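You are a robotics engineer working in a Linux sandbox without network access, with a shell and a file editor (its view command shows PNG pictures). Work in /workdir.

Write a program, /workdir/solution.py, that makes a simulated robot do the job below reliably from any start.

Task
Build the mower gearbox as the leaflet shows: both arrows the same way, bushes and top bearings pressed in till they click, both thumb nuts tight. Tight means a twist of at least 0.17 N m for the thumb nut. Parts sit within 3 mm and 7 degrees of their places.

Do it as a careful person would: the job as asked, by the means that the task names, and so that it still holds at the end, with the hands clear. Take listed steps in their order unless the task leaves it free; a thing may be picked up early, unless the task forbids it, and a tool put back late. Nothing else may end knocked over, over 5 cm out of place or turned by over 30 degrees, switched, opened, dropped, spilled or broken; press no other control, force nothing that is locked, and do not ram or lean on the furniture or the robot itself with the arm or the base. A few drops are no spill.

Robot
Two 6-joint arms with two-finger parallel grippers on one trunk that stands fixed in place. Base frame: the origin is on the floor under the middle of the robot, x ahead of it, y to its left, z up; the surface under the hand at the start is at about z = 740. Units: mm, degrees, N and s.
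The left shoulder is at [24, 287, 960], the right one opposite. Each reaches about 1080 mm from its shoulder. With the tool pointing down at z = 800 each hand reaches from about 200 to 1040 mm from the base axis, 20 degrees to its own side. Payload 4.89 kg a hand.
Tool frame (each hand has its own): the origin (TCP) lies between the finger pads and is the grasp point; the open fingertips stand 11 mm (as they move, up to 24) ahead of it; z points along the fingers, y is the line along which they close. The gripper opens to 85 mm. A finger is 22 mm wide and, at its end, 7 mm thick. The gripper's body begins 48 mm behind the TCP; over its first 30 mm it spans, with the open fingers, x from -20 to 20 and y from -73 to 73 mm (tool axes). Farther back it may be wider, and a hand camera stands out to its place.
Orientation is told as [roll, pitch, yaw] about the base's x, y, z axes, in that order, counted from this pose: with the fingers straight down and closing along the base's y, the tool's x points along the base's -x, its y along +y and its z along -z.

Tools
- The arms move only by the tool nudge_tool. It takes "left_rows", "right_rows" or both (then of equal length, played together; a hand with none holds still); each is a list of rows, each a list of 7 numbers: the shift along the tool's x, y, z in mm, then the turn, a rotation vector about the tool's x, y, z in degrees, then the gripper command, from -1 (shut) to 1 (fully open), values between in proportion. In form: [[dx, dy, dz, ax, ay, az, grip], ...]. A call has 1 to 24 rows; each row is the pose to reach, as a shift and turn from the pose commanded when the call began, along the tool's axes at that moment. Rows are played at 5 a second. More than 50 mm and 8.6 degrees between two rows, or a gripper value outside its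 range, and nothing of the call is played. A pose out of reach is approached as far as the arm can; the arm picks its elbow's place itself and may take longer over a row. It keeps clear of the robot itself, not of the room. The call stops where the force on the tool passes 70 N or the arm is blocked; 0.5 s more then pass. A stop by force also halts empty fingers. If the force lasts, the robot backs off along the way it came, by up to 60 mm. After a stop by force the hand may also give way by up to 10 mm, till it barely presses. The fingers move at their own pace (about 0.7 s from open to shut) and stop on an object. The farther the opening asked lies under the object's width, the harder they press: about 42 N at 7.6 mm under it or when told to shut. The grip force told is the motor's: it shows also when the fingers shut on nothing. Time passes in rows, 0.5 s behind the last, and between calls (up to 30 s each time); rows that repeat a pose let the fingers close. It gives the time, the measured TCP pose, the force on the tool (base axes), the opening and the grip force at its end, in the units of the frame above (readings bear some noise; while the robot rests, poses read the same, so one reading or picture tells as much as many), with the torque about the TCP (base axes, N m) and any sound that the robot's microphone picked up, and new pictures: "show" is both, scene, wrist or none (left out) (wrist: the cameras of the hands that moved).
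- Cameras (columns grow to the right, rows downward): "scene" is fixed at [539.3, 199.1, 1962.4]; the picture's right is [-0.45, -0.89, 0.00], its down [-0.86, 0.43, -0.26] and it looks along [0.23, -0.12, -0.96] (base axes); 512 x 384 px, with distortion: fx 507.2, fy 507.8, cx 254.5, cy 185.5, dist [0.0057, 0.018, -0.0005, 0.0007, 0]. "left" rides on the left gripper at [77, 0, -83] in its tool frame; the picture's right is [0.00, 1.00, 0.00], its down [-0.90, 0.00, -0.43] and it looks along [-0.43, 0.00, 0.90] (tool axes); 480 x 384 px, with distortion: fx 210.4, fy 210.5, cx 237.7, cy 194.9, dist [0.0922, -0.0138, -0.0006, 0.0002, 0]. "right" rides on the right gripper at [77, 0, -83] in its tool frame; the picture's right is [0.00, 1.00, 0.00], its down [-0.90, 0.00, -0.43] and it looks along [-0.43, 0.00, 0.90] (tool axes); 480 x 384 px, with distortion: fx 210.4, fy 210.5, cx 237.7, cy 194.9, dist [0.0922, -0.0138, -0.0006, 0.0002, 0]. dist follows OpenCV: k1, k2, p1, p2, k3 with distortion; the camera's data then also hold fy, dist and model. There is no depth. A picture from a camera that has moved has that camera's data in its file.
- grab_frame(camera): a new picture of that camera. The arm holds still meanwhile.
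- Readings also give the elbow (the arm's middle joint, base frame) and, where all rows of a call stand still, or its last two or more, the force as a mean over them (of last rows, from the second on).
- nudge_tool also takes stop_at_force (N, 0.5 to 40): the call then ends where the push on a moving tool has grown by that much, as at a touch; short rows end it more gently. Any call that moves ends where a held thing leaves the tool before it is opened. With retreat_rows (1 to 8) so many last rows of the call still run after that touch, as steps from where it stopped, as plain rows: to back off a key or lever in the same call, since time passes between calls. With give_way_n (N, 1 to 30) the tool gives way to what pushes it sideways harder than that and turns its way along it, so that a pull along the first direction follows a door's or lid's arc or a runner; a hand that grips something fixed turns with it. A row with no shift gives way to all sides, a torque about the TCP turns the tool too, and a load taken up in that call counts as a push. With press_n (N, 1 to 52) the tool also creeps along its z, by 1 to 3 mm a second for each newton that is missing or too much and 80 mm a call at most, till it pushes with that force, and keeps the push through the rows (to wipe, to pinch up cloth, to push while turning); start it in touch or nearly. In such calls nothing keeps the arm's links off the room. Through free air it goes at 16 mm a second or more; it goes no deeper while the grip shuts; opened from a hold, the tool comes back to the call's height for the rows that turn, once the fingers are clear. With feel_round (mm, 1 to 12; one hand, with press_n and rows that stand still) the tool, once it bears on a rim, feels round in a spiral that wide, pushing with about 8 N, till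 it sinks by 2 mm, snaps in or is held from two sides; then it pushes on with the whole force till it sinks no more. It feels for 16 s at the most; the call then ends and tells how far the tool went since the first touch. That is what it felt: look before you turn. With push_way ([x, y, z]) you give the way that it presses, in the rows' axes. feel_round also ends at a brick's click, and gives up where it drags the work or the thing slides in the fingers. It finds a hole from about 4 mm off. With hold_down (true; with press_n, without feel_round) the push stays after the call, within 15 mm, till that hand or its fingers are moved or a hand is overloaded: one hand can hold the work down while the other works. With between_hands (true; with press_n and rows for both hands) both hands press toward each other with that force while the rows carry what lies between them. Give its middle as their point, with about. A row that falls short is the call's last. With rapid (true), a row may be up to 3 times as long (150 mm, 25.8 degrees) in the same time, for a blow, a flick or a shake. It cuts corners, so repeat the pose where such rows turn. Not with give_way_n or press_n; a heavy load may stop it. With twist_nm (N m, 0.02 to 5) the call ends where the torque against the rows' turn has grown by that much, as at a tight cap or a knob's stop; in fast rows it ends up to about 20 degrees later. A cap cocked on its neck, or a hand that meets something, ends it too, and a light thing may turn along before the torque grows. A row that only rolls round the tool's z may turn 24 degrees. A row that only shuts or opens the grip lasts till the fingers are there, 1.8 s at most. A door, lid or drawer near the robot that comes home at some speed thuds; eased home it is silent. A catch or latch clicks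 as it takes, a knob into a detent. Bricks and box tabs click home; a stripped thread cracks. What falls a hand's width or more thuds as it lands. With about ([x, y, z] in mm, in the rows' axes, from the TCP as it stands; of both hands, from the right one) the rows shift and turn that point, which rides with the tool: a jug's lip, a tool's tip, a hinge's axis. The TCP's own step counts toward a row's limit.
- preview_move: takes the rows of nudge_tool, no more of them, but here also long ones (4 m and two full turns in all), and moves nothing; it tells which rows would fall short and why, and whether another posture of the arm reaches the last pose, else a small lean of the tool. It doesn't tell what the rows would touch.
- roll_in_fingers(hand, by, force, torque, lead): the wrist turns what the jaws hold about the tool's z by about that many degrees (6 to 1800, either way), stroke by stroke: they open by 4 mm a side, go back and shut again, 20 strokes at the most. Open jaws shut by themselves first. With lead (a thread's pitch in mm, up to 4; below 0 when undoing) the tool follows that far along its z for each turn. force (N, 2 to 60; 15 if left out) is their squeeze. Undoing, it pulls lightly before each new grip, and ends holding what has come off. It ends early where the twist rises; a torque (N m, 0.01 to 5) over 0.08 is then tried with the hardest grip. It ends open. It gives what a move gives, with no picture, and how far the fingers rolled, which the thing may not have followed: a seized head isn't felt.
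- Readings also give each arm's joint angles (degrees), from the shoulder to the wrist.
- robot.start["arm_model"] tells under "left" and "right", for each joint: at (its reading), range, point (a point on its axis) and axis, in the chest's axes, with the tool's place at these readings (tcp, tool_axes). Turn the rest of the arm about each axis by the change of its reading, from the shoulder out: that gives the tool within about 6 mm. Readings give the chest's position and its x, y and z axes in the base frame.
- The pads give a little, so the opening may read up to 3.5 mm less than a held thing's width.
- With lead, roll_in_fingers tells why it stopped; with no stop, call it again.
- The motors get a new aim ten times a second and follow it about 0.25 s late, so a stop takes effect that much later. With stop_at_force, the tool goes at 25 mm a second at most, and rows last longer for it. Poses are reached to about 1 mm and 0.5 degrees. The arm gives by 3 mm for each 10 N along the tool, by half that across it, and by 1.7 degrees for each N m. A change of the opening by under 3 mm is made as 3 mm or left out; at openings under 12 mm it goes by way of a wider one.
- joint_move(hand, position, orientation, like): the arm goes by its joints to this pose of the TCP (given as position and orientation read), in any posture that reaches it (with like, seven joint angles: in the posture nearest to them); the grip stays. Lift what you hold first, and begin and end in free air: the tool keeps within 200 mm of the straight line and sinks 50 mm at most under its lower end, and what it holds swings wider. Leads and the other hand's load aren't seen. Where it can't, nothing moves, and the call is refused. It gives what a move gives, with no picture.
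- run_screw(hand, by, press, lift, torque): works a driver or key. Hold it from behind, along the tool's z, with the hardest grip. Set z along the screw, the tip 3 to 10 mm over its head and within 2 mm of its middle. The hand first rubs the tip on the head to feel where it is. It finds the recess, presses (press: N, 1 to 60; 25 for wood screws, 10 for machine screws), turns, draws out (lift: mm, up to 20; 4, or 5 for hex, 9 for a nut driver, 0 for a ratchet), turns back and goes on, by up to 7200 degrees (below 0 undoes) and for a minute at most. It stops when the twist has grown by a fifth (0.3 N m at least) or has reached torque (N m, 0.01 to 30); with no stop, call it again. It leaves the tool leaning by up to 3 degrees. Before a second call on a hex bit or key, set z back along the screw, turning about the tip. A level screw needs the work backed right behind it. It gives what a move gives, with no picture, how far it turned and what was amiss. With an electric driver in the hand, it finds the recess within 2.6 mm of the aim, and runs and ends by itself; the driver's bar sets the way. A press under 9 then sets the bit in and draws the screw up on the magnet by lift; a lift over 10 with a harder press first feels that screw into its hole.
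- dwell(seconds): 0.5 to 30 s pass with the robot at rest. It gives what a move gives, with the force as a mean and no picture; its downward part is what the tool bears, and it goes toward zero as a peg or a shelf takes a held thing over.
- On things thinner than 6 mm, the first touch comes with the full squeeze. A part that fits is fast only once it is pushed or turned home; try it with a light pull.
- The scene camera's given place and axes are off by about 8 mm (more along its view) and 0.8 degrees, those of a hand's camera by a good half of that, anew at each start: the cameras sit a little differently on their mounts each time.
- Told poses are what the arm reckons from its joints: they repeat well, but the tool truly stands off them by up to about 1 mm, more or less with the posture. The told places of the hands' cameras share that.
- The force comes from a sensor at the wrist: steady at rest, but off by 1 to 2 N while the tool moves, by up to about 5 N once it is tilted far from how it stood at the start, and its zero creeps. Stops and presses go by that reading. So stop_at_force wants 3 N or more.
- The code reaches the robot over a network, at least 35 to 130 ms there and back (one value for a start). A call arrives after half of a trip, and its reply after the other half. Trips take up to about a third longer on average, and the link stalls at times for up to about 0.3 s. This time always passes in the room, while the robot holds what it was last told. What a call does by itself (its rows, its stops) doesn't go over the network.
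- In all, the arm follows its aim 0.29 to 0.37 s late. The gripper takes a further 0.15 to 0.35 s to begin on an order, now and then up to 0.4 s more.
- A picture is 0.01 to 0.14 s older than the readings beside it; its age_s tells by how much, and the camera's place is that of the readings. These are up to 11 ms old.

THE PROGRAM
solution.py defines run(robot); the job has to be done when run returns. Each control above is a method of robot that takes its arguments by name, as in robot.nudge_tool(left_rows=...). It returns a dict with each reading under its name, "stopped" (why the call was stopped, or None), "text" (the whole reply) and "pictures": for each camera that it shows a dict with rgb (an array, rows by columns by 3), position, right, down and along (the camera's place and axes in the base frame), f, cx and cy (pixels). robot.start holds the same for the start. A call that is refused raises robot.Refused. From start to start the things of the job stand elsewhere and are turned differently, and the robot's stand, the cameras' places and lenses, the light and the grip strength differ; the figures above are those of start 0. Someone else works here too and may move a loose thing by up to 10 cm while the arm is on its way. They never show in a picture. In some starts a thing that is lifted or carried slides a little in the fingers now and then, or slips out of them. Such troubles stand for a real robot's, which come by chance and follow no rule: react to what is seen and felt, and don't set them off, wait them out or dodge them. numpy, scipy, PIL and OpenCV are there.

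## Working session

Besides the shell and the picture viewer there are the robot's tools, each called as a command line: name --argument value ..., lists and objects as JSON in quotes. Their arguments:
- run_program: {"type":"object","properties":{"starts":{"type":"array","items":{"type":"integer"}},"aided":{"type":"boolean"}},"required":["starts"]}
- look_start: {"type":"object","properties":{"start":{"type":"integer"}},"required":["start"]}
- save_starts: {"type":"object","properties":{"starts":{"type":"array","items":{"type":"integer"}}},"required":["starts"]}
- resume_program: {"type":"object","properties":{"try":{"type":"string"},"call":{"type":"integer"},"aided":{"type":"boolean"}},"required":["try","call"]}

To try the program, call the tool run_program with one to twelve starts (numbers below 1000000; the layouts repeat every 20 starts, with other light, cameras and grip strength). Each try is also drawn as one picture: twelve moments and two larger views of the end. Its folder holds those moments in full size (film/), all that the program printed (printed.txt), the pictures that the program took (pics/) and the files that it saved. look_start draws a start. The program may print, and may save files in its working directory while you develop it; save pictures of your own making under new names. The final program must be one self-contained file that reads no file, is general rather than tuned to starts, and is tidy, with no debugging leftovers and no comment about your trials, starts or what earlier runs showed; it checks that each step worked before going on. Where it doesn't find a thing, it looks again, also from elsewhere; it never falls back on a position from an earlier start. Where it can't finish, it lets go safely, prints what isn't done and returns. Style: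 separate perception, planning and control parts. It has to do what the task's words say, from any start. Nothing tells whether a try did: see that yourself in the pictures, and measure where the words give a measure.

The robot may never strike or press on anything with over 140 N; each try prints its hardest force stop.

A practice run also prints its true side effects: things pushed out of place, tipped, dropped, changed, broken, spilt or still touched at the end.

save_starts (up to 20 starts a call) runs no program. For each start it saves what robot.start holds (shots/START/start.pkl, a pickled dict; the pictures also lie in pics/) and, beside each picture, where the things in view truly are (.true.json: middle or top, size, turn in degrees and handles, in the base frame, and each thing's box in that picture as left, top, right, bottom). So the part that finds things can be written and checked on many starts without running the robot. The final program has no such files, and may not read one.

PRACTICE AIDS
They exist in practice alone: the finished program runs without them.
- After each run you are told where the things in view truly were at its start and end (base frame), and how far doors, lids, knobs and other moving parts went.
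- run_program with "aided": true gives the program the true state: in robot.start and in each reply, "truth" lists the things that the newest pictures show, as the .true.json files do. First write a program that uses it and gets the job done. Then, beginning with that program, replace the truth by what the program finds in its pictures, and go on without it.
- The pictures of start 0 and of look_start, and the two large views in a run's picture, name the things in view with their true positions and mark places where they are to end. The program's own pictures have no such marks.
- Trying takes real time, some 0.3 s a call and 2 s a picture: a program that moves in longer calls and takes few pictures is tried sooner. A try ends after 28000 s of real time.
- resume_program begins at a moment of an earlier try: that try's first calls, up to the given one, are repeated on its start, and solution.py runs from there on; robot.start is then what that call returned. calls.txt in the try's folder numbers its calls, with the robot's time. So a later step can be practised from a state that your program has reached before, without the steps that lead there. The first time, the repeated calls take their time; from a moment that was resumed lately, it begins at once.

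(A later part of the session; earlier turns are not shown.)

```bash
cd /workdir && cat src/12_base.py src/14_parts.py
```

```text
# ----------------------------------------------------------------------------------------------
# Perception: the base, the cover and the cameras' mounts
# ----------------------------------------------------------------------------------------------

@dataclass(frozen=True)
class Frame:
    """The place and heading of a thing that stands level."""
    place: np.ndarray
    yaw: float

    @cached_property
    def axes(self):
        return turn_about(UP, self.yaw)

    def point(self, along, across=0.0, height=0.0):
        return self.place + self.axes @ [along, across, height]

    def local(self, points):
        return (points - self.place) @ self.axes

    def moved(self, shift):
        return Frame(self.place + shift, self.yaw)


def level_pose(values):
    return values[:3], turn_about(UP, values[3])


def arrow_outline(tail, across, z, sign):
    corners = [(0, -2.5), (17, -2.5), (17, -6.2), (30, 0), (17, 6.2), (17, 2.5), (0, 2.5)]
    return Outline.polygon([(tail + x, across + y) for x, y in corners], z, sign, 3.0)


def straight_sides(half_length, half_width, corner, z, spacing=5.0):
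    """The straight stretches round a rounded rectangle about the body's middle, counter-clockwise."""
    a, b, m = half_length, half_width, BODY_MIDDLE
    ends = [((m - a + corner, -b), (m + a - corner, -b)), ((m + a, corner - b), (m + a, b - corner)),
            ((m + a - corner, b), (m - a + corner, b)), ((m - a, b - corner), (m - a, corner - b))]
    return Outline.join([Outline.line((*p, z), (*q, z), 0, spacing) for p, q in ends])


def facing_away(outline, eye):
    """The stretches of a counter-clockwise top edge whose side wall the eye cannot see."""
    return outline.only((np.cross(outline.tangents, UP) * (eye - outline.points)).sum(1) < 0)


def hidden_by_block(points, eye, half_width, top):
    """Which points lie behind the gearbox's body, if that is so wide and reaches up to top."""
    heights = np.linspace(points[:, 2] + 0.5, top, 8)
    on_ray = points + ((heights - points[:, 2]) / (eye[2] - points[:, 2]))[..., None] * (eye - points)
    corner = np.maximum(np.abs(on_ray[..., :2] - [BODY_MIDDLE, 0]) - [106 - 22, half_width - 22], 0)
    return (np.linalg.norm(corner, axis=-1) < 23).any(0) & (points[:, 2] < top - 1)


def open_holes(z, shaft_radius, stud_radius, taken):
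    return ([Outline.circle((x, 0, z), shaft_radius, 1) for x in HOLES if x not in taken]
            + [Outline.circle((x, 0, z), stud_radius, 1, 20) for x in STUDS if x not in taken])


def base_outline(eye, taken=(), covered=False):
    """The base's edges as seen from eye, in its own frame, without the holes that are taken."""
    dots = [Outline.circle((BODY_MIDDLE + x, y, FLANGE_TOP), 3.25, 1, 14) for x in (-112.2, 112.2) for y in (-39.1, 39.1)]
    edges = dots + [facing_away(straight_sides(122, 50, 16, FLANGE_TOP), eye)]
    if not covered:
        edges += [arrow_outline(28.3, 24.0, DECK_TOP, 1)] + open_holes(DECK_TOP, 7.8, 6.25, taken)
    outline = Outline.join(edges)
    return outline.only(~hidden_by_block(outline.points, eye, 40, DECK_TOP + covered * COVER_SHOULDER))


def cover_outline(eye, taken=()):
    """The cover's edges as seen from eye, in its own frame, without the holes that are taken."""
    edges = [straight_sides(106, 21, 16, COVER_TOP), facing_away(straight_sides(106, 40, 30, COVER_SHOULDER), eye),
             arrow_outline(29.0, 30.3, COVER_SHOULDER, -1)]
    outline = Outline.join(edges + open_holes(COVER_TOP, 9.3, 5.4, taken))
    return outline.only(~hidden_by_block(outline.points, eye, 21, COVER_TOP))


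def locate_body(views, outline_from, guess, spread=4.0, swing=2.0, heights=(0.0,)):
    """Finds the base or the cover within so many mm and degrees of a guess. Gives its frame and the fit."""
    for blur, step, turn in ((2.5, 2.5, 2.0), (1.0, 1.0, 0.7)):
        shifts, trials = level_grid(spread, step), []
        for height, yaw in itertools.product(heights, guess.yaw + turn * np.arange(-round(swing / turn), round(swing / turn) + 1)):
            frame = Frame(guess.place + height * UP, yaw)
            scores = sum(match(view, outline_from(frame.local(view.eye)).placed(frame.place, frame.axes), shifts, blur) for view in views)
            trials.append((scores.max(), Frame(frame.place + shifts[scores.argmax()], yaw)))
        guess = max(trials, key=lambda trial: trial[0])[1]
        spread, swing, heights = 3.0, 1.4, (0.0,) if len(heights) == 1 else (-2.0, 0.0, 2.0)
    fit = fit_outline(views, lambda view, _: outline_from(guess.local(view.eye)), level_pose,
                      [*guess.place, guess.yaw], [5, 5, 1 if len(heights) == 1 else 5, 5])
    return Frame(fit.values[:3], fit.values[3]), fit


class Chart:
    """Something that pictures show, laid out over the bench and averaged over those pictures."""
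    STEP = 3.0
    XS, YS = np.arange(500.0, 1230.0, STEP), np.arange(-820.0, 820.0, STEP)

    def __init__(self, views, image_of, z):
        points = np.stack(np.broadcast_arrays(self.XS[:, None], self.YS[None], z), -1)
        total, self.weight = np.zeros(points.shape[:2]), np.zeros(points.shape[:2])
        for view in views:
            steep = (view.eye[2] - z) / np.linalg.norm(points - view.eye, axis=-1)
            near = steep > 0.55
            pixels = view.project(points[near])
            weight = view.sample(view.clear, pixels) * steep[near] ** 6
            total[near] += weight * view.sample(image_of(view).astype(np.float32), pixels)
            self.weight[near] += weight
        self.seen = self.weight > 1e-3
        self.values = (total / np.maximum(self.weight, 1e-6)).astype(np.float32)

    def places(self, chosen):
        rows, columns = np.nonzero(chosen)
        return np.c_[self.XS[rows], self.YS[columns]]

    def oblongs(self, half_length, half_width, count=3):
        """The middles and headings where the chart is most like a lone oblong of this size."""
        signed = np.where(self.seen, self.values - 0.5, 0).astype(np.float32)
        line = np.arange(-50, 51) * self.STEP
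        yaws, scores = np.arange(0.0, 180.0, 4.0), []
        for yaw in yaws:
            x, y = line[:, None], line[None]
            c, s, _ = heading(yaw)
            outside = np.maximum(np.abs(c * x + s * y) - half_length, np.abs(c * y - s * x) - half_width)
            inner, rim = outside < 0, (outside > 6) & (outside < 20)
            scores.append(cv2.filter2D(signed, -1, (inner / inner.sum() - rim / rim.sum()).astype(np.float32), borderType=cv2.BORDER_CONSTANT))
        best, turned = np.max(scores, 0), np.argmax(scores, 0)
        rows, columns = np.nonzero((best == maximum_filter(best, 31)) & (best > 0.4))
        order = np.argsort(-best[rows, columns])[:count]
        return [(np.array([self.XS[r], self.YS[c], BENCH_Z]), yaws[turned[r, c]]) for r, c in zip(rows[order], columns[order])]


def greyness(view):
    return np.clip((view.hues[..., 1] - 0.17) / 0.2, 0, 1)


def redness(view):
    return np.clip((view.hues[..., 0] - 0.25) / 0.2, 0, 1)


def learn_wood(views):
    """Takes the commonest hue of a camera's pictures of the bench as that of the wood."""
    camera = views[0].camera
    hues = np.concatenate([view.hues[view.clear > 0][::7] for view in views]) + camera.wood
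    warmth = hues[:, 0] - hues[:, 1]
    camera.wood = np.median(hues[warmth > 0.6 * np.percentile(warmth, 75)], 0)


def best_views(views, point, count):
    """The views that show a point most squarely."""
    seeing = [view for view in views if view.sees(point + level_grid(40, 20)).mean() > 0.5]
    return sorted(seeing, key=lambda view: apart(view.eye, point))[:count]


def find_body(views, outline_from, tint, level, half_size, heights=(0.0,)):
    """Searches pictures of the bench for the base or the cover, by colour first and then by its edges."""
    found = []
    for middle, yaw in Chart(views, tint, BENCH_Z + level).oblongs(*half_size):
        for view, turn in itertools.product(best_views(views, middle, 2), (yaw, yaw + 180)):
            guess = Frame(middle - BODY_MIDDLE * heading(turn), turn)
            found.append(locate_body([view], outline_from, guess, 20.0, 6.0, heights))
        if any(fit.share > 0.6 for _, fit in found):
            break
    found = [(frame, fit) for frame, fit in found if fit.share > 0.45 and fit.count > 70]
    return max(found, key=lambda pair: pair[1].count)[0] if found else None


def calibrate(views, guess):
    """Finds a camera's true mount from pictures of the bare base. Gives the base's frame, or None."""
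    camera = views[0].camera
    frames = [locate_body([view], base_outline, guess, 25.0, 4.0, (-12.0, -6.0, 0.0, 6.0, 12.0)) for view in views]
    good = [(view, frame) for view, (frame, fit) in zip(views, frames) if fit.share > 0.45 and fit.count > 60]
    if len(good) < 4:
        return None
    values = np.r_[camera.error, guess.place[:2], BENCH_Z, guess.yaw]
    for reach in (2.0, 1.5, 1.25):
        traced = []
        for view, frame in good:
            outline = base_outline(frame.local(view.eye))
            pixels, normals, found = trace(view, outline.placed(frame.place, frame.axes), reach)
            traced.append((view, outline.points[found], pixels[found], normals[found]))

        def misses(trial):
            place, axes = level_pose(trial[6:])
            off = []
            for view, points, pixels, normals in traced:
                view.mount(trial[:6])
                off.append(((view.project(points @ axes.T + place) - pixels) * normals).sum(1))
            return off + [[3 * (trial[8] - BENCH_Z)]]

        values = least_squares(lambda trial: np.concatenate(misses(trial)), values, loss=soft_loss(1), f_scale=0.3 * reach, x_scale='jac').x
        errors = [np.median(np.abs(off)) for off in misses(values)[:-1]]
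        base = Frame(values[6:9], values[9])
        good = [(view, base) for view, _ in good]
    agreed = np.median(errors) < 0.6
    if agreed:
        camera.error = values[:6]
    for view in views:
        view.mount(camera.error)
    return base if agreed else None


# ----------------------------------------------------------------------------------------------
# Perception: the round parts
# ----------------------------------------------------------------------------------------------

HUES = {'steel': np.linspace((-0.3, 0.45), (-0.1, 0.24), 12),
        'bronze': np.linspace((0.38, -0.35), (-0.14, 0.1), 24),
        'brass': np.r_[np.linspace((0.12, -0.66), (-0.14, -0.33), 12), np.linspace((-0.14, -0.33), (-0.29, 0.08), 12)]}


def hidden_by_tiers(points, eye, tiers):
    """Which points lie behind a stack of cylinders on the z axis."""
    ray = eye - points
    rise = np.where(np.abs(ray[:, 2]) < 1e-6, 1e-6, ray[:, 2])
    closest = -(points[:, :2] * ray[:, :2]).sum(1) / np.maximum((ray[:, :2] ** 2).sum(1), 1e-9)
    hidden = np.zeros(len(points), bool)
    for bottom, top, radius in tiers:
        ends = np.clip(np.sort([(bottom + 0.2 - points[:, 2]) / rise, (top - 0.2 - points[:, 2]) / rise], 0), 0, 1)
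        nearest = points[:, :2] + np.clip(closest, *ends)[:, None] * ray[:, :2]
        hidden |= (ends[1] > ends[0]) & (np.linalg.norm(nearest, axis=1) < radius - 0.1)
    return hidden


def part_outline(kind, eye):
    """A part's edges as seen from eye, in its own frame: the origin under its middle, z along its axis."""
    def rim(z, radius, sign=0):
        return Outline.circle((0, 0, z), radius, sign, int(np.clip(3.2 * radius, 20, 48)))

    edges = [rim(z, radius) for z, radius in kind.rims]
    off_axis, towards = np.hypot(eye[0], eye[1]), np.degrees(np.arctan2(eye[1], eye[0]))
    slant = off_axis / np.linalg.norm(eye - kind.height / 2 * UP)
    for bottom, top, radius in kind.walls:
        if off_axis > 1.5 * radius and (top - bottom) * slant > 2.5:
            for side in (-1, 1):
                foot = radius * heading(towards + side * np.degrees(np.arccos(radius / off_axis)))
                edges.append(Outline.line(foot + bottom * UP, foot + top * UP, 0, 2.0 / slant))
    outline = Outline.join(edges)
    outline = outline.only(~hidden_by_tiers(outline.points, eye, kind.walls + kind.cores))
    if kind.bore and not 0 < eye[2] < kind.height:
        outline = Outline.join([outline, rim(kind.height - kind.mouth, kind.bore, 1) if eye[2] > 0 else rim(kind.mouth, kind.bore, -1)])
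    return outline


def locate_part(views, kind, guess, spread):
    """Finds an upright part within so many mm of a guess at its foot. Gives the foot and the fit."""
    for blur, step in ((2.0, 1.5), (1.0, 0.6)):
        shifts = level_grid(spread, step)
        scores = sum(match(view, part_outline(kind, view.eye - guess).placed(guess), shifts, blur) for view in views)
        guess, spread = guess + shifts[scores.argmax()], 2.4
    fit = fit_outline(views, lambda view, _: part_outline(kind, view.eye - guess), lambda values: (np.r_[values, guess[2]], np.eye(3)),
                      guess[:2], [3, 3])
    return np.r_[fit.values, guess[2]], fit


class Overhead:
    """A picture laid out on a level, one cell to the mm, where circles on that level can be searched for."""

    def __init__(self, view, z):
        half = round(1.15 * (view.eye[2] - z))
        line = np.arange(-half, half + 1.0)
        self.points = np.stack(np.broadcast_arrays(view.eye[0] + line[:, None], view.eye[1] + line[None], z), -1)
        self.pixels = view.project(self.points)
        self.edges = edge_field(view.sample(view.tones, self.pixels), 0.8) * view.sample(view.clear, self.pixels)[..., None]

    def circles(self, radius, dark=False):
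        """Per cell, how much the picture shows a circle round it (up to 1), or else a dark disc."""
        line = np.arange(-int(radius) - 2, int(radius) + 3.0)
        x, y = np.meshgrid(line, line)
        band, angle = np.exp(-0.5 * ((np.hypot(x, y) - radius) / 0.6) ** 2), np.arctan2(y, x) * (1 if dark else 2)
        kernels = [(band * wave(angle) / band.sum()).astype(np.float32) for wave in (np.cos, np.sin)]
        return sum(cv2.filter2D(self.edges[..., k + 2 * (not dark)], -1, kernel) for k, kernel in enumerate(kernels))

    def peaks(self, scores, least):
        chosen = (scores == maximum_filter(scores, 9)) & (scores > least)
        return list(zip(scores[chosen], self.points[chosen]))


@dataclass
class Sighting:
    """How well a kind of part, standing at a place, explains the pictures."""
    kind: Kind
    foot: np.ndarray
    agreement: float
    score: float


def looks_like(views, points, metal):
    """A score for the points being of this metal. Glints wash colours out, so the warmest picture counts."""
    warmest = min((np.median(view.sample(view.hues, view.project(points)), 0) for view in views), key=lambda hue: hue[1])
    return max(10 - 130 * np.linalg.norm(HUES[metal] - warmest, axis=1).min(), -16)


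def judge(views, kind, guess):
    """Tries a kind of part within 3 mm of a guess at its foot."""
    top = guess + kind.height * UP
    views = sorted((view for view in views if view.sees(top + level_grid(6, 6)).mean() > 0.7), key=lambda view: apart(view.eye, top))[:4]
    if not views:
        return Sighting(kind, guess, 0.0, -100.0)
    outlines, shifts = [part_outline(kind, view.eye - guess).placed(guess) for view in views], level_grid(3, 1.0)
    sums = sum(match(view, outline, shifts, 0.8) for view, outline in zip(views, outlines))
    visible = sum(view.sees(outline.points).sum() for view, outline in zip(views, outlines))
    foot = guess + shifts[sums.argmax()]
    colour = sum(looks_like(views, Outline.circle(foot + z * UP, radius).points, kind.metal) for z, radius in kind.faces)
    return Sighting(kind, foot, sums.max() / max(visible, 1), (sums.max() - 0.42 * visible) / len(views) + colour)


def find_rings(views):
    """Searches pictures for upright parts by their dark bores. Gives, for each place, a sighting of every kind."""
    spots = []
    for view in views:
        level = Overhead(view, BENCH_Z + 18)
        wide = level.circles(5.3, True) + np.max([level.circles(radius) for radius in (9, 11, 12)], 0)
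        narrow = level.circles(3.9, True) + np.maximum(level.circles(6.2), level.circles(12))
        spots += [(score, point, view) for score, point in level.peaks(np.maximum(wide, narrow), 1.25)]
    places, tried = [], []
    for _, point, view in sorted(spots, key=lambda spot: -spot[0]):
        if all(apart(point, other) > 8 for other in tried):
            tried.append(point)
            tops = [view.on_level(view.project(point), BENCH_Z + kind.height - kind.mouth)[0] for kind in RINGS]
            sightings = [judge(views, kind, np.r_[top[:2], BENCH_Z]) for kind, top in zip(RINGS, tops)]
            places.append(sorted(sightings, key=lambda sighting: -sighting.score))
    found = []
    for place in sorted(places, key=lambda place: -place[0].score):
        best = place[0]
        if best.agreement > 0.45 and best.score > 12 and all(apart(best.foot, other[0].foot) > best.kind.radius + other[0].kind.radius - 3 for other in found):
            found.append(place)
    return found


def identify(places, kinds):
    """Shares the places out among the kinds that are wanted, one for each entry. Gives the sightings that hold up."""
    if not places or not kinds:
        return []
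    table = [[next(sighting for sighting in place if sighting.kind is kind) for kind in kinds] for place in places]
    rows, columns = linear_sum_assignment([[max(sighting.score, 0) for sighting in row] for row in table], maximize=True)
    chosen = [(table[row][column], places[row][0]) for row, column in zip(rows, columns)]
    return [sighting for sighting, best in chosen if sighting.agreement > 0.45 and sighting.score > max(8, best.score - 25)]


def find_rack(views):
    """Searches pictures for the three shafts' tops in a row. Gives the rack's frame, x towards the long shaft."""
    def tops(kind):
        spots = []
        for view in views:
            level = Overhead(view, BENCH_Z + RACK_FLOOR + kind.height)
            grey = view.sample(greyness(view), level.pixels)
            lone = cv2.GaussianBlur(grey, (0, 0), 2) - cv2.GaussianBlur(grey, (0, 0), 7)
            spots += level.peaks((lone + 0.5 * level.circles(4.8)) * view.sample(view.clear, level.pixels), 0.45)
        return [point - kind.height * UP for _, point in sorted(spots, key=lambda spot: -spot[0])[:200]]

    rows = []
    for long, short in itertools.product(tops(LONG_SHAFT), tops(SHORT_SHAFT)):
        steps = round(apart(long, short) / RACK_PITCH)
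        if steps in (1, 2) and abs(apart(long, short) - steps * RACK_PITCH) < 3:
            row = [judge(views, kind, long + k * (short - long) / steps) for k, kind in enumerate((LONG_SHAFT, SHORT_SHAFT, SHORT_SHAFT))]
            rows.append((sum(sighting.score for sighting in row) + min(sighting.score for sighting in row), row))
    score, row = max(rows, key=lambda pair: pair[0], default=(0, None))
    if score < 15:
        return None
    way = row[0].foot - row[2].foot
    return Frame(np.r_[row[1].foot[:2], BENCH_Z], np.degrees(np.arctan2(way[1], way[0])))


def find_leaflet(views, base):
    """Gives the ends of the leaflet's lower edge, the right one first, or None."""
    chart = Chart(views, greyness, BENCH_Z)
    cells = np.stack(np.broadcast_arrays(chart.XS[:, None], chart.YS[None], BENCH_Z), -1)
    on_base = (np.abs(base.local(cells)[..., :2] - [BODY_MIDDLE, 0]) < [135, 62]).all(-1)
    paper = (chart.values > 0.5) & (cells[..., 0] > 940) & (np.abs(cells[..., 1]) < 640) & ~on_base
    count, labels, stats, _ = cv2.connectedComponentsWithStats(cv2.morphologyEx(paper.astype(np.uint8), cv2.MORPH_OPEN, np.ones((3, 3), np.uint8)))
    if count < 2 or stats[1:, cv2.CC_STAT_AREA].max() < 400:
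        return None
    hull = cv2.convexHull(chart.places(labels == 1 + stats[1:, cv2.CC_STAT_AREA].argmax()).astype(np.float32))[:, 0].astype(float)
    hull = cv2.approxPolyDP(hull.astype(np.float32), 4.0, True)[:, 0].astype(float)
    left, right = max(zip(hull, np.roll(hull, -1, 0)), key=lambda edge: edge[0][1] - edge[1][1])
    return np.r_[right, BENCH_Z], np.r_[left, BENCH_Z]


def gearbox_outline(eye, filled, covered):
    """The edges of the gearbox as far as it is built, in the base's frame."""
    taken = {seat.along for seat in filled if (seat.height > DECK_TOP + COVER_SHOULDER) == covered and seat.kind.bore}
    edges = [base_outline(eye, taken, covered)]
    if covered:
        edges.append(cover_outline(eye - DECK_TOP * UP, taken).placed(DECK_TOP * UP))
    for along in taken:
        seat = max((seat for seat in filled if seat.along == along and seat.kind.bore), key=lambda seat: seat.height)
        foot = np.array([along, 0, seat.height])
        outline = part_outline(seat.kind, eye - foot).placed(foot)
        if seat.kind in (BUSH, DOWEL, NUT, BEARING):
            edges.append(outline.only(outline.points[:, 2] > DECK_TOP + covered * COVER_TOP))
    return Outline.join(edges)
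```

```bash
cd /workdir && cat src/20_reach.py src/22_scene.py src/24_plans.py
```

```text
# ----------------------------------------------------------------------------------------------
# Planning: reach and room
# ----------------------------------------------------------------------------------------------

EYE_IN_TOOL = np.array([77.0, 0.0, -83.0])


class Reach:
    """What one arm reaches in its working posture, from the lengths of its links."""

    def __init__(self, model, chest):
        point, axis = np.array(model['point']) + chest, np.array(model['axis'])
        self.shoulder = point[0]
        self.upper = np.linalg.norm(np.cross(point[3] - point[1], axis[1]))
        self.fore = np.linalg.norm(np.cross(point[4] - point[3], axis[1]))
        self.offset = (point[6] - point[0]) @ axis[1]
        self.wrist = abs((point[6] - point[5]) @ axis[5])
        self.hand = abs((np.array(model['tcp']) + chest - point[5]) @ axis[6])

    def solve(self, pose):
        """The elbow's bend, the wrist's roll and the arm's azimuth."""
        axes = pose.axes
        out = pose.position - self.hand * axes[:, 2] - self.shoulder
        azimuth = np.degrees(np.arctan2(out[1], out[0]) - np.arcsin(np.clip(self.offset / np.hypot(out[0], out[1]), -1, 1)))
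        across = heading(azimuth + 90)
        link = np.cross(axes[:, 2], across)
        link /= np.linalg.norm(link)
        span = out - self.wrist * link - self.offset * across
        bend = (span @ span - self.upper ** 2 - self.fore ** 2) / (2 * self.upper * self.fore)
        return np.degrees(np.arccos(np.clip(bend, -1, 1))), np.degrees(np.arctan2(-axes[:, 1] @ link, -axes[:, 0] @ link)), azimuth

    def azimuth(self, point):
        return self.solve(Pose(point))[2]

    def holds(self, pose, bend=20.0):
        elbow, roll, _ = self.solve(pose)
        return bend <= elbow <= 135 and abs(roll) <= 168

    def unwound(self, pose):
        """The same pose, with its yaw counted as the wrist has to roll."""
        azimuth = self.solve(pose)[2]
        return replace(pose, yaw=azimuth + wrap(pose.yaw - azimuth))

    def nearest(self, pose, bend=16.0):
        """The pose, drawn towards the shoulder till the arm reaches it."""
        inward = (self.shoulder - pose.position) * [1, 1, 0]
        step = 3 * inward / np.linalg.norm(inward)
        for _ in range(150):
            if self.solve(pose)[0] >= bend:
                break
            pose = pose.moved(step)
        return pose


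def eye_at(place, yaw, tilt):
    """The tool pose that brings the camera to a place."""
    turned = Pose(np.array(place, float), yaw, tilt)
    return turned.moved(-turned.axes @ EYE_IN_TOOL)


def sighting(target, distance, yaw, tilt, slant=20.0):
    """The tool pose whose camera sees a target from so far, along a ray that slants so much from the fingers."""
    ray = Pose(target, yaw, tilt).axes @ [-np.sin(np.radians(slant)), 0, np.cos(np.radians(slant))]
    return eye_at(target - distance * ray, yaw, tilt)


def line(start, goal, step, turn=8.0):
    """Evenly spaced poses from just after start up to goal."""
    shift, swing, lean = goal.position - start.position, goal.yaw - start.yaw, goal.tilt - start.tilt
    count = int(np.ceil(max(np.linalg.norm(shift) / step, np.hypot(swing, lean) / turn, 1e-6)))
    return [Pose(start.position + shift * t, start.yaw + swing * t, start.tilt + lean * t) for t in np.arange(1, count + 1) / count]


def prism(place, yaw, half, corner, top, bottom=0.0):
    """Points on the top and the walls of an upright block with rounded corners."""
    half = np.array(half, float)
    grid = np.stack(np.meshgrid(*(np.linspace(-h, h, int(h / 3) + 2) for h in half), indexing='ij'), -1)
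    core = np.clip(grid, corner - half, half - corner)
    grid = core + (grid - core) * corner / np.maximum(np.linalg.norm(grid - core, axis=-1, keepdims=True), corner)
    rim = np.concatenate([grid[0], grid[-1], grid[1:-1, 0], grid[1:-1, -1]])
    layers = [np.insert(grid.reshape(-1, 2), 2, top, 1)] + [np.insert(rim, 2, z, 1) for z in np.arange(top - 7, bottom, -7)]
    return np.concatenate(layers) @ turn_about(UP, yaw).T + place


def column(foot, radius, top):
    return prism(foot, 0.0, (radius, radius), radius, top)


def part_points(kind, foot):
    hub = column(foot, min(kind.radius, 12.5), kind.height)
    return np.r_[hub, column(foot, kind.radius, kind.grip_height - 1.5)] if kind.cores else hub


def cover_points(frame):
    middle = frame.point(BODY_MIDDLE)
    return np.r_[prism(middle, frame.yaw, COVER_HALF, 25, COVER_SHOULDER), prism(middle, frame.yaw, (106, 21), 14, COVER_TOP, COVER_SHOULDER)]


def beside(points, frame, half):
    """The level distance of points from the oblong of the base or the cover."""
    return np.linalg.norm(np.maximum(np.abs(frame.local(points)[..., :2] - [BODY_MIDDLE, 0]) - half, 0), axis=-1)


@dataclass(eq=False)
class Part:
    kind: Kind
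    foot: np.ndarray


@dataclass
class Scene:
    """What is known of the bench: where things stand and how far the gearbox is built."""
    base: Frame = None
    cover: Frame = None
    rack: Frame = None
    leaflet: tuple = None
    loose: list = field(default_factory=list)
    filled: list = field(default_factory=list)
    covered: bool = False

    def gearbox_outline(self, eye):
        return gearbox_outline(eye, self.filled, self.covered)

    def gearbox_points(self):
        base, middle = self.base, self.base.point(BODY_MIDDLE)
        points = [prism(middle, base.yaw, BASE_HALF, 12, FLANGE_TOP), prism(middle, base.yaw, COVER_HALF, 25, DECK_TOP, FLANGE_TOP)]
        points += [column(base.point(along), 4, STUD_TOP) for along in STUDS]
        points += [part_points(seat.kind, base.point(seat.along, 0, seat.height)) for seat in self.filled]
        return points + [cover_points(base.moved(DECK_TOP * UP))] * self.covered

    def fixture_points(self):
        points = [np.zeros((0, 3))]
        if self.rack:
            points.append(prism(self.rack.place, self.rack.yaw, RACK_HALF, 1, RACK_TOP))
        if self.leaflet:
            right, left = self.leaflet
            along = (left - right) / apart(left, right)
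            edge = right + np.arange(-20, apart(left, right) + 20, 10)[:, None] * along
            points += [edge + z * (UP + 0.42 * np.cross(along, UP)) for z in np.arange(0, 270, 12)]
        return points

    def obstacles(self, *left_out):
        """Points on everything that the hand must not hit."""
        points = self.fixture_points() + [part_points(part.kind, part.foot) for part in self.loose if part not in left_out]
        if self.base and 'gearbox' not in left_out:
            points += self.gearbox_points()
        if self.cover and 'cover' not in left_out:
            points.append(cover_points(self.cover))
        return np.concatenate(points)

    def missing(self, kinds=RINGS):
        """One entry for each part that is neither built in nor known to stand on the bench."""
        return [kind for kind in kinds for _ in range(kind.count - sum(thing.kind is kind for thing in self.loose + self.filled))]

    def note(self, places):
        """Takes in where pictures show parts: those that were missing, and those that have been moved."""
        bodies = [(frame, half) for frame, half in ((self.base, BASE_HALF), (self.cover, COVER_HALF)) if frame]
        places = [place for place in places if all(beside(place[0].foot, *body) > 3 for body in bodies)]
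        unseen = [part for part in self.loose if all(apart(place[0].foot, part.foot) > 10 for place in places)]

        def news():
            return [place for place in places if all(apart(place[0].foot, part.foot) > 10 for part in self.loose)]

        self.loose += [Part(sighting.kind, sighting.foot) for sighting in identify(news(), self.missing())]
        for best, *_ in news():
            near = [part for part in unseen if part.kind is best.kind and apart(part.foot, best.foot) < 115]
            if near and best.agreement > 0.6:
                part = min(near, key=lambda part: apart(part.foot, best.foot))
                unseen.remove(part)
                part.foot = best.foot


@dataclass(frozen=True)
class Grip:
    """Where the fingers take a thing: its width there, how high their tips end, and how far they open for it."""
    width: float
    height: float
    opening: float

    def pose(self, foot, yaw, tilt):
        """A leaning finger is set so that its lowest corner ends at the grip's height."""
        aside = np.clip(tilt / 4, -5, 5)
        tips = Pose(foot + (self.height + (11 - abs(aside)) * abs(np.sin(np.radians(tilt)))) * UP, yaw, tilt)
        return tips.moved(-tips.axes @ [aside, 0, fingertip_lead(self.width)])


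BASE_GRIP = Grip(80, FLANGE_TOP + 2.5, 85)
COVER_GRIP = Grip(42, COVER_SHOULDER + 2, 62)


def part_grip(kind, to_mount=True):
    """A part that is only to be set down again is taken as low as it allows."""
    return Grip(kind.grip_width, kind.grip_height if to_mount or kind.cores else 3.5, kind.grip_width + 16)


@dataclass
class Hold:
    """How a thing sits in the hand: its foot in the tool's frame, and the tilt at which it hangs upright."""
    kind: Kind            # None for the cover
    grip: Grip
    foot: np.ndarray
    tilt: float

    @property
    def box(self):
        half, height = ((self.kind.radius,) * 2, self.kind.height) if self.kind else (COVER_HALF, COVER_TOP)
        return np.array([[(-half[0], half[0]), (-half[1], half[1]), (0, height)]])

    def pose(self, foot, yaw):
        turned = Pose(foot, yaw, self.tilt)
        return turned.moved(-turned.axes @ self.foot)


def gap_to_boxes(points, boxes):
    out = np.maximum(np.maximum(boxes[:, :, 0] - points[:, None], points[:, None] - boxes[:, :, 1]), 0)
    return np.sqrt((out * out).sum(2).min(initial=1e6))


def room(poses, openings, obstacles, hold=None, least=-1.0):
    """How near the hand and its load come to the obstacles. The count ends early once that is under least."""
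    boxes, gap = np.array([box for opening in openings for box in hand_boxes(opening)]), 40.0
    for pose in poses:
        offsets = obstacles - pose.position
        offsets = offsets[(np.abs(offsets[:, :2]).max(1) < 170) & (offsets[:, 2] > (-130 if hold else -60))]
        gap = min(gap, gap_to_boxes(offsets @ pose.axes, boxes))
        if hold:
            gap = min(gap, gap_to_boxes((offsets - pose.axes @ hold.foot) @ turn_about(UP, pose.yaw), hold.box))
        if gap < least:
            break
    return gap


def room_to_descend(pose, grip, tips_z, obstacles):
    """The room for the open hand on its way straight down to a pose whose fingertips end at tips_z."""
    return room([pose.raised(rise) for rise in (0, 12, 25, 40, 60)], [grip.opening], obstacles[obstacles[:, 2] > tips_z - 0.8], least=3)


# ----------------------------------------------------------------------------------------------
# Planning: routes, looks, grasps and places
# ----------------------------------------------------------------------------------------------

TILTS = (0, -10, -19, -28, -36, -44)
STEEPEST_MOUNT = 20


def plan_route(reach, start, goal, openings, obstacles, hold=None):
    """The lowest clear way up, across and down. Gives the three legs as lists of poses."""
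    goal, routes = reach.unwound(goal), []
    for height in max(start.position[2], goal.position[2]) + np.arange(0, 240, 12):
        corners = [start, start.at_height(height), goal.at_height(height), goal]
        legs = [[reach.nearest(pose) for pose in line(a, b, step, 19)] for a, b, step in zip(corners, corners[1:], (40, 65, 35))]
        poses = [start] + sum(legs, [])
        aside = [pose for a, b in zip(poses, poses[1:]) for pose in line(a, b, 12, 7)
                 if all(apart(pose.position, end.position) + abs(pose.yaw - end.yaw) + abs(pose.tilt - end.tilt) > 3 for end in (start, goal))]
        routes.append((room(aside, openings, obstacles, hold, 6), legs))
        if routes[-1][0] >= 14:
            break
    gap, legs = max(routes, key=lambda route: route[0])
    return legs if gap >= 6 else None


def plan_look(reach, target, yaw, tilt, distances, opening, obstacles, hold=None, slants=(-6, 0, 9, 18)):
    """A pose so turned whose camera sees the target as squarely and nearly as may be. Gives its cost and the pose."""
    options = sorted((abs(slant + tilt) + 0.2 * (distance - distances[0]), distance, slant) for distance in distances for slant in slants)
    for cost, distance, slant in options:
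        pose = sighting(target, distance, yaw, tilt, slant)
        if reach.holds(pose) and room([pose], [opening], obstacles, hold) >= 14:
            way = (pose.position + pose.axes @ EYE_IN_TOOL - target) / distance
            higher = obstacles[obstacles[:, 2] > target[2] + 8] - target
            if distance > 180 or np.linalg.norm(np.cross(higher, way), axis=1).min(initial=99) > 12:
                return cost, pose
    return None


def plan_overviews(arms, target, obstacles):
    """Arms and poses for wide pictures round a point, the best one first and the others from other sides."""
    options = []
    for arm, turn, tilt in itertools.product(arms, np.arange(-160, 161, 40), (0, -15, -30, -44)):
        look = plan_look(arm.reach, target, arm.reach.azimuth(target) + turn, tilt, (240, 280), 85, obstacles, slants=(0, 10, 20, 30))
        if look:
            options.append((look[0] + 0.3 * abs(tilt), arm, look[1]))
    chosen = []
    for _, arm, pose in sorted(options, key=lambda option: option[0]):
        if all(abs(wrap(pose.yaw - other.yaw)) > 70 for _, other in chosen):
            chosen.append((arm, pose))
    return chosen


@dataclass
class Grasp:
    """A way to take a thing: with which arm, how turned, and from where to look at it first."""
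    cost: float
    arm: object
    grip: Grip
    yaw: float
    tilt: float
    look: Pose
    along: float = BODY_MIDDLE


def reaches_down(reach, pose, rise):
    return reach.holds(pose) and reach.holds(pose.raised(rise))


def plan_grasp(arms, part, grip, tilts, obstacles, usable=lambda arm, tilt: True):
    """The best grasp of a part, as upright as its place allows."""
    top = part.foot + part.kind.height * UP
    for tilt in tilts:
        grasps = []
        for arm in arms:
            azimuth = arm.reach.azimuth(part.foot)
            poses = [grip.pose(part.foot, azimuth + turn, tilt) for turn in np.arange(-165, 166, 15)]
            poses = [pose for pose in poses if reaches_down(arm.reach, pose, 36)]
            for pose in poses if poses and usable(arm, tilt) else []:
                gap = room_to_descend(pose, grip, part.foot[2] + grip.height, obstacles)
                look = gap >= 4 and plan_look(arm.reach, top, pose.yaw, tilt, (135, 160, 190, 220), grip.opening, obstacles)
                if look:
                    cost = abs(tilt) + look[0] + 4 * max(14 - gap, 0) + 0.04 * abs(pose.yaw - arm.pose.yaw) + 10 * arm.parked
                    grasps.append(Grasp(cost, arm, grip, pose.yaw, tilt, look[1]))
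        if grasps:
            return min(grasps, key=lambda grasp: grasp.cost)
    return None


def plan_mount(reach, scene, seat, hold):
    """The tool's yaw for putting a part into its seat, and the pose from which to measure the gearbox first."""
    base, options = scene.base, []
    obstacles, foot = scene.obstacles(), base.point(seat.along, 0, seat.height + 3)
    on_axis = np.linalg.norm((obstacles - foot)[:, :2], axis=1) < 5.5
    thinned = np.where(on_axis[:, None], obstacles * UP + foot * [1, 1, 0], obstacles)
    target = base.point(0.6 * seat.along, 0, DECK_TOP + scene.covered * COVER_TOP)
    for turn in np.arange(0, 360, 15):
        pose, askew = hold.pose(foot, base.yaw + turn), abs((turn + 90) % 180 - 90)
        swung = [hold.pose(foot, pose.yaw + swing) for swing in ((-16, 16) if seat.teeth else ())]
        if all(reaches_down(reach, each, seat.entries[0] - seat.height + 8) for each in [pose] + swung):
            gap = room_to_descend(pose, hold.grip, foot[2] + hold.grip.height - 3, thinned)
            look = gap >= 4 and plan_look(reach, target, pose.yaw, hold.tilt, (185, 210, 235, 260, 290), hold.grip.width, obstacles, hold, (0, 8, 16))
            if look:
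                options.append((0.3 * askew + look[0] + 4 * max(12 - gap, 0), pose.yaw, look[1]))
    return min(options, key=lambda option: option[0])[1:] if options else None


def plan_press(arms, scene, seat):
    """The first of the arms that can press on a part upright, its yaw, and a pose from which to measure the gearbox."""
    base, obstacles = scene.base, scene.obstacles()
    over = base.point(seat.along, 0, seat.height + seat.kind.height + 60)
    for arm in arms:
        poses = [arm.reach.unwound(Pose(over, base.yaw + turn)) for turn in (0, 180)]
        for pose in sorted(poses, key=lambda pose: abs(pose.yaw - arm.pose.yaw)):
            if arm.reach.holds(pose, 18):
                look = plan_look(arm.reach, base.point(0.6 * seat.along, 0, 30), pose.yaw, 0, (210, 240, 270), 32, obstacles, slants=(0, 8, 16, 24))
                if look:
                    return arm, pose.yaw, look[1]
    return None


def foreseen_hold(kind, grip, tilt):
    pose = grip.pose(np.zeros(3), 0.0, tilt)
    return Hold(kind, grip, -pose.axes.T @ pose.position, tilt)


def plan_set_down(arm, scene, takers, banned=None):
    """A free spot for the part in the hand, where one of the takers reaches it upright. Gives the spot and the tool's yaw."""
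    obstacles, hold, near = scene.obstacles(), arm.hold, arm.held_foot
    spots = np.array([(x, y, arm.bench_z) for x in np.arange(BENCH_FRONT + 50, 900, 12) for y in np.arange(-570, 571, 12)])
    gaps = cKDTree(obstacles[:, :2]).query(spots[:, :2])[0] - hold.kind.radius
    tall = cKDTree(obstacles[obstacles[:, 2] > BENCH_Z + 40, :2]).query(spots[:, :2])[0]
    free = (gaps > 26) & (tall > 70) & (~banned(spots, hold.kind.radius) if banned else True)
    for spot in sorted(spots[free], key=lambda spot: apart(spot, near)):
        if any(taker.reach.solve(Pose(spot + 120 * UP))[0] >= 32 for taker in takers):
            for yaw in sorted(arm.reach.azimuth(spot) + np.arange(-160, 161, 20), key=lambda yaw: abs(yaw - arm.pose.yaw)):
                pose = hold.pose(spot, yaw)
                if reaches_down(arm.reach, pose, 50) and room_to_descend(pose, hold.grip, spot[2] + hold.grip.height, obstacles) >= 10:
                    return spot, yaw
    return None


def swept_gap(points, frame, half, shift):
    """How near a sliding body comes to each point."""
    return np.min([beside(points - t * shift, frame, half) for t in np.linspace(0, 1, 2 + int(np.linalg.norm(shift) / 12))], 0)


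def plan_slides(frame, half, suits, fixed, loose):
    """Shifts that bring the base or the cover to a place that suits, the easiest first, each with the parts in its way."""
    fixed = fixed[beside(fixed, frame, half) < 330]
    fixed = fixed[np.unique(np.round(fixed[:, :2] / 5), axis=0, return_index=True)[1]]
    rings = [part for part in loose if part.kind in RINGS]
    feet, radii = np.array([part.foot for part in rings]).reshape(-1, 3), np.array([part.kind.radius for part in rings])
    fixed_gap, loose_gap = np.minimum(beside(fixed, frame, half) - 2, 12), np.minimum(beside(feet, frame, half) - radii - 1, 12)
    slides = []
    for shift in level_grid(260, 10):
        moved = frame.moved(shift)
        front = min(moved.point(BODY_MIDDLE + x, y)[0] for x in (-half[0], half[0]) for y in (-half[1], half[1]))
        if front > BENCH_FRONT + 10 and (beside(fixed, moved, half) > 22).all() and suits(moved):
            if (swept_gap(fixed, frame, half, shift) >= fixed_gap).all():
                blocking = (swept_gap(feet, frame, half, shift) - radii < loose_gap) | (beside(feet, moved, half) - radii < 16)
                slides.append((100 * blocking.sum() + np.linalg.norm(shift), shift, list(itertools.compress(rings, blocking))))
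    return [slide[1:] for slide in sorted(slides, key=lambda slide: slide[0])]


def builders(arms, base, bend):
    """The arms that reach both studs with the tool upright."""
    poses = [Pose(base.point(along, 0, STUD_TOP + 45)) for along in STUDS]
    return [arm for arm in arms if all(arm.reach.solve(pose)[0] >= bend for pose in poses)]


def plan_body_grasp(arms, frame, grip, alongs, steepest, obstacles, usable):
    """The best grasp across the base or the cover, at one of these places along it."""
    top = frame.point(BODY_MIDDLE, 0, grip.height + 10)
    for tilt in (tilt for tilt in (0, -8, 8, -16, 16, -24, -32, -40) if abs(tilt) <= steepest):
        grasps = []
        for arm, along, yaw in itertools.product(arms, alongs, (frame.yaw, frame.yaw + 180)):
            pose = grip.pose(frame.point(along), yaw, tilt)
            if reaches_down(arm.reach, pose, 30) and usable(arm, pose):
                gap = room_to_descend(pose, grip, frame.place[2] + grip.height, obstacles)
                look = gap >= 5 and plan_look(arm.reach, top, yaw, tilt, (200, 230, 260), grip.opening, obstacles, slants=(-4, 4, 12, 20))
                overviews = [] if look or gap < 5 else [pose for _, pose in plan_overviews([arm], top, obstacles)]
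                if look or overviews:
                    cost, pose = look or (40, overviews[0])
                    grasps.append(Grasp(cost + 0.3 * abs(along - BODY_MIDDLE) + 3 * max(12 - gap, 0), arm, grip, yaw, tilt, pose, along))
        if grasps:
            return min(grasps, key=lambda grasp: grasp.cost)
    return None


def survey_poses(arm, shift):
    """Three rows of poses from which a hand's camera sees its half of the bench."""
    ys = np.array((590, 410, 230, 50) if arm.outward > 0 else (-560, -390, -220, -60)) + shift[1]

    def facing_out(x, y, z, tilt):
        return eye_at([x + shift[0], y, z], arm.reach.azimuth(np.array([x - 40.0, y, 900])) + 160 * arm.outward, tilt)

    poses = [eye_at([685 + shift[0], y, 990], 0, -10) for y in ys]
    poses += [facing_out(810, y, 990, -12) for y in ys[::-1]] + [facing_out(930, y, 1015, -28) for y in ys]
    return [arm.reach.nearest(pose, 20) for pose in poses]


def calibration_poses(arm, target):
    """Poses that show the base from all round, so that the camera's mount can be told from the base's place."""
    poses = []
    for roll, side in ((155, -1), (155, 1), (80, 1), (80, -1), (0, -1), (0, 1), (-80, 1), (-80, -1), (-155, -1), (-155, 1)):
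        yaw = arm.reach.azimuth(target) + arm.outward * roll
        pose = sighting(target, 230, yaw, -20 if abs(roll) > 100 else 0, 22).moved(70 * side * heading(yaw + 90))
        poses.append(arm.reach.nearest(pose.at_height(max(pose.position[2], 884)), 22))
    return poses
```

```bash
cd /workdir && cat src/30_arm.py src/32_crew.py
```

```text
# ----------------------------------------------------------------------------------------------
# Control: one arm
# ----------------------------------------------------------------------------------------------

FULL_OPENING = 85.0


class Setback(Exception):
    """A step went wrong in a way that another attempt may mend."""


class Arm:
    """Moves one arm. It keeps track of the pose last commanded, from which the robot counts each call's rows."""

    def __init__(self, robot, side):
        self.robot, self.side = robot, side
        self.outward = 1 if side == 'left' else -1
        self.reach = Reach(robot.start['arm_model'][side], np.array(robot.start['chest position']))
        self.camera, self.bench_z = Camera(), BENCH_Z
        self.opening, self.hold, self.parked, self.sounds = FULL_OPENING, None, False, []
        self.read(robot.start)
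        self.aim_where_it_is()

    def read(self, reply):
        self.stopped = reply.get('stopped') or ''
        self.position = np.array(reply[f'{self.side}_position'], float)
        self.axes = Rotation.from_euler('xyz', reply[f'{self.side}_orientation'], degrees=True).as_matrix() @ TOOL_DOWN
        self.force = np.array(reply[f'{self.side}_wrist_force'], float)
        self.moment = np.array(reply[f'{self.side}_moment'], float)
        self.width = reply[f'{self.side}_grip_width']
        self.sounds += re.findall(r'heard: (.*)', reply.get('text', ''))

    def call(self, control, **arguments):
        self.parked = False
        try:
            self.read(getattr(self.robot, control)(**arguments))
        except self.robot.Refused as refusal:
            raise Setback(f'the robot refused a move: {refusal}') from None

    def heard(self, sound):
        """Whether the microphone has picked up this sound since it was last asked for."""
        others = [each for each in self.sounds if sound not in each]
        found, self.sounds = len(others) < len(self.sounds), others
        return found

    def aim_where_it_is(self):
        self.aim, self.arrivals = (self.position, self.axes), 1

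    def refine_aim(self, pose):
        """Averages out what is left of the doubt about the commanded pose since the last stop."""
        self.arrivals = min(self.arrivals + 1, 8)
        turn = Rotation.from_matrix(self.axes @ pose.axes.T).as_rotvec() / self.arrivals
        self.aim = pose.position + (self.position - pose.position) / self.arrivals, Rotation.from_rotvec(turn).as_matrix() @ pose.axes

    @property
    def pose(self):
        place, axes = self.aim
        yaw = np.degrees(np.arctan2(-axes[0, 1], axes[1, 1]))
        return self.reach.unwound(Pose(place, yaw, np.degrees(np.arctan2(axes[:, 2] @ heading(yaw), -axes[2, 2]))))

    @property
    def held_foot(self):
        return self.position + self.axes @ self.hold.foot

    @property
    def tips_z(self):
        return self.position[2] - fingertip_lead(self.width)

    @property
    def grips(self):
        """Whether the fingers still stand at the width of what they hold."""
        return -4.0 < self.width - self.hold.grip.width < 2.0

    def row(self, pose):
        place, axes = self.aim
        turn = Rotation.from_matrix(axes.T @ pose.axes).as_rotvec(degrees=True)
        return [float(value) for value in (*axes.T @ (pose.position - place), *turn, 2 * self.opening / FULL_OPENING - 1)]

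    def follow(self, poses, **options):
        """Plays the poses as rows and tells whether the last was reached."""
        for first in range(0, len(poses), 24):
            chunk = poses[first:first + 24]
            self.call('nudge_tool', **{f'{self.side}_rows': [self.row(pose) for pose in chunk]}, **options)
            halted = self.stopped and 'hold nothing' not in self.stopped
            if halted or 'press_n' in options or np.linalg.norm(self.position - chunk[-1].position) > 4:
                self.aim_where_it_is()
                return False
            self.refine_aim(chunk[-1])
        return True

    def move(self, goal, step=25.0, **options):
        """Goes straight to a pose. A push that ends on the way counts as a lost load, so the move is taken up again."""
        for _ in range(3):
            arrived = self.follow(line(self.pose, self.reach.unwound(goal), step), **options)
            if arrived or 'left the tool' not in self.stopped:
                break
        return arrived

    def rise(self, height, step=15.0):
        return self.move(self.reach.nearest(self.pose.raised(height)), step)

    def set_opening(self, opening):
        self.opening = float(np.clip(opening, 0, FULL_OPENING))
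        self.follow([self.pose] * 2)

    def look(self):
        picture = self.robot.grab_frame(camera=self.side)['pictures'][self.side]
        return View(picture, self.camera, self.position, self.axes, self.width)


# ----------------------------------------------------------------------------------------------
# Control: handling things
# ----------------------------------------------------------------------------------------------

TOUCH = 4.0
PRESS_OPENING = 13.5
NUT_TORQUE = 0.26


def descent(start, end, careful, fast=4.5):
    """Falling heights from start to end, close together round the careful ones."""
    heights = [start]
    while heights[-1] > end:
        ahead = min((heights[-1] - height for height in careful if heights[-1] > height - 3), default=99)
        heights.append(max(heights[-1] - np.clip(ahead - 2, 1.0, fast), end))
    return heights[1:]


class Crew:
    """Both arms among the things on the bench. One works while the other stands aside."""

    def __init__(self, robot, scene):
        self.scene = scene
        self.arms = [Arm(robot, 'left'), Arm(robot, 'right')]

    def travel(self, arm, goal, opening=None):
        opening = arm.opening if opening is None else opening
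        for _ in range(3):
            openings = [arm.hold.grip.width] if arm.hold else [arm.opening, opening]
            legs = plan_route(arm.reach, arm.pose, goal, openings, self.scene.obstacles(), arm.hold)
            if legs is None:
                raise Setback(f'the {arm.side} arm finds no clear way')
            up, across, down = (leg + leg[-1:] for leg in legs)
            if opening != arm.opening:
                if not arm.follow(up, rapid=True):
                    continue
                arm.opening, up = opening, []
            arrived = arm.follow(up + across + down, rapid=True)
            self.check_hold(arm)
            if arrived:
                return
        raise Setback(f'the {arm.side} arm is held up on its way')

    def park(self, arm):
        if not arm.parked:
            self.travel(arm, Pose(np.array([560.0, 520.0 * arm.outward, 1000.0])))
            arm.parked = True

    def go(self, arm, goal, opening=None):
        for other in self.arms:
            if other is not arm:
                self.park(other)
        self.travel(arm, goal, opening)

    def look_from(self, arm, pose, opening=None):
        self.go(arm, pose, opening)
        return arm.look()

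    def check_hold(self, arm):
        if arm.hold and 'left the tool' in arm.stopped:
            arm.follow([arm.pose] * 4)
        if arm.hold and not arm.grips:
            arm.hold = None
            raise Setback('a part has slipped out of the fingers')

    def close_on(self, arm, grip, pose, above):
        """Comes down round a thing, from so high above the grasp, and shuts the fingers on it."""
        self.go(arm, pose.raised(min(above + 14, 36)), grip.opening)
        if abs(arm.width - grip.opening) > 3:
            arm.set_opening(grip.opening)
        arm.move(pose, 3.5, stop_at_force=5)
        if arm.stopped or np.linalg.norm(arm.position - pose.position) > 1.5:
            arm.rise(above + 14)
            raise Setback('the fingers met something on their way down')
        arm.set_opening(0)
        if not -4.0 < arm.width - grip.width < 2.0:
            arm.set_opening(grip.opening)
            arm.rise(above + 14)
            raise Setback('the fingers did not find what they were to take')

    def pick(self, arm, kind, grip, foot, yaw, tilt):
        """Takes a part, or the cover if kind is None, and lifts it."""
        self.close_on(arm, grip, grip.pose(foot, yaw, tilt), (kind.height if kind else COVER_TOP) - grip.height)
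        arm.hold = Hold(kind, grip, arm.axes.T @ (foot - arm.position) * [1, 0, 1], tilt)
        arm.rise(34, 6)

    def let_go(self, arm, opening, rise):
        arm.hold, arm.opening = None, opening
        arm.follow([arm.pose] * 2)
        arm.rise(rise)

    def lower(self, arm, place, yaw, end, careful, force=TOUCH):
        """Lowers the load over a place on the bench till it touches or its foot is at end. Gives the height reached."""
        start = arm.held_foot[2] - place[2]
        poses = [arm.hold.pose(place + height * UP, yaw) for height in descent(start, end, careful)]
        if not arm.follow(poses, stop_at_force=force):
            arm.move(arm.hold.pose(np.r_[place[:2], arm.held_foot[2] + 0.3], yaw))
        self.check_hold(arm)
        return arm.held_foot[2] - place[2]

    def set_down(self, arm, spot, yaw):
        hold = arm.hold
        self.go(arm, hold.pose(spot + 18 * UP, yaw))
        self.lower(arm, spot, yaw, -1.5, [0])
        self.let_go(arm, hold.grip.opening, 30)

    def feel_round(self, arm):
        """Lets a part that bears on a rim find its way in."""
        arm.follow([arm.pose] * 2, press_n=8, feel_round=4, push_way=[float(value) for value in -arm.axes[2]])
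        self.check_hold(arm)

    def insert(self, arm, seat, base, yaw):
        """Lowers the part in the hand into its seat, and gives the height that its foot has reached."""
        hold, place = arm.hold, base.point(seat.along)
        rest = THREAD_START if seat.kind is NUT else seat.height + 1.2 * seat.snaps
        careful = (*seat.entries, rest) + (seat.teeth,) * bool(seat.teeth)
        self.go(arm, hold.pose(place + (seat.entries[0] + 10) * UP, yaw))
        swings, felt = iter((8, -8, 16, -16, 4, -4, 12, -12)), False
        while True:
            height = self.lower(arm, place, yaw, rest - 1.2, careful)
            if height < rest + 2.5:
                return height
            swing = next(swings, None) if seat.teeth and height < seat.teeth + 4 else None
            if swing is not None:
                arm.move(hold.pose(place + (height + 1.5) * UP, arm.pose.yaw))
                yaw = yaw + swing
                arm.move(hold.pose(place + (height + 1.5) * UP, yaw))
            elif not felt:
                felt = True
                self.feel_round(arm)
                place = np.r_[arm.held_foot[:2], place[2]]
            else:
                arm.move(hold.pose(place + (seat.entries[0] + 10) * UP, yaw), 5)
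                raise Setback(f'the {seat.kind.name} does not go into its place')

    def bear_on(self, arm, top, yaw):
        """Sets the nearly shut fingers on a part's top, a shaft between them. Gives how far over top they touch."""
        def tips_at(height):
            return Pose(top + (height + fingertip_lead(PRESS_OPENING)) * UP, yaw)

        self.go(arm, tips_at(36), 32)
        arm.move(tips_at(14), 6, stop_at_force=TOUCH)
        arm.set_opening(PRESS_OPENING)
        if arm.follow([tips_at(height) for height in descent(14, -3, [1], 2.5)], stop_at_force=TOUCH):
            return -3.0
        return arm.tips_z - top[2]

    def press(self, arm, forces, until_snap):
        """Pushes down harder step by step. Tells whether something snapped in."""
        arm.heard('snap')
        snapped = False
        for force in forces:
            arm.follow([arm.pose] * 6, press_n=force)
            snapped |= arm.heard('snap')
            if snapped and until_snap:
                break
        return snapped

    def withdraw(self, arm):
        arm.rise(4)
        arm.set_opening(32)
        arm.rise(32)

    def screw_down(self, arm):
        """Turns the nut in the hand down its stud till it is tight. Tells whether it got so."""
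        arm.hold = None
        for _ in range(5):
            arm.call('roll_in_fingers', hand=arm.side, by=1800, force=15, torque=NUT_TORQUE, lead=THREAD_PITCH)
            arm.aim_where_it_is()
            arm.opening = arm.width
            if 'twist' in arm.stopped or arm.tips_z < arm.bench_z + NUT_SEATS[0].height + 1:
                break
        return 'rose to the torque' in arm.stopped

    def slide(self, arm, frame, grasp, shift):
        """Draws the base or the cover over the bench."""
        pose = grasp.grip.pose(frame.point(grasp.along), grasp.yaw, grasp.tilt)
        self.close_on(arm, grasp.grip, pose, 12)
        arm.follow(line(arm.pose, arm.reach.unwound(pose.moved(shift)), 5), stop_at_force=18)
        self.let_go(arm, grasp.grip.opening, 30)
        return frame.moved((arm.position - pose.position) * [1, 1, 0])
```

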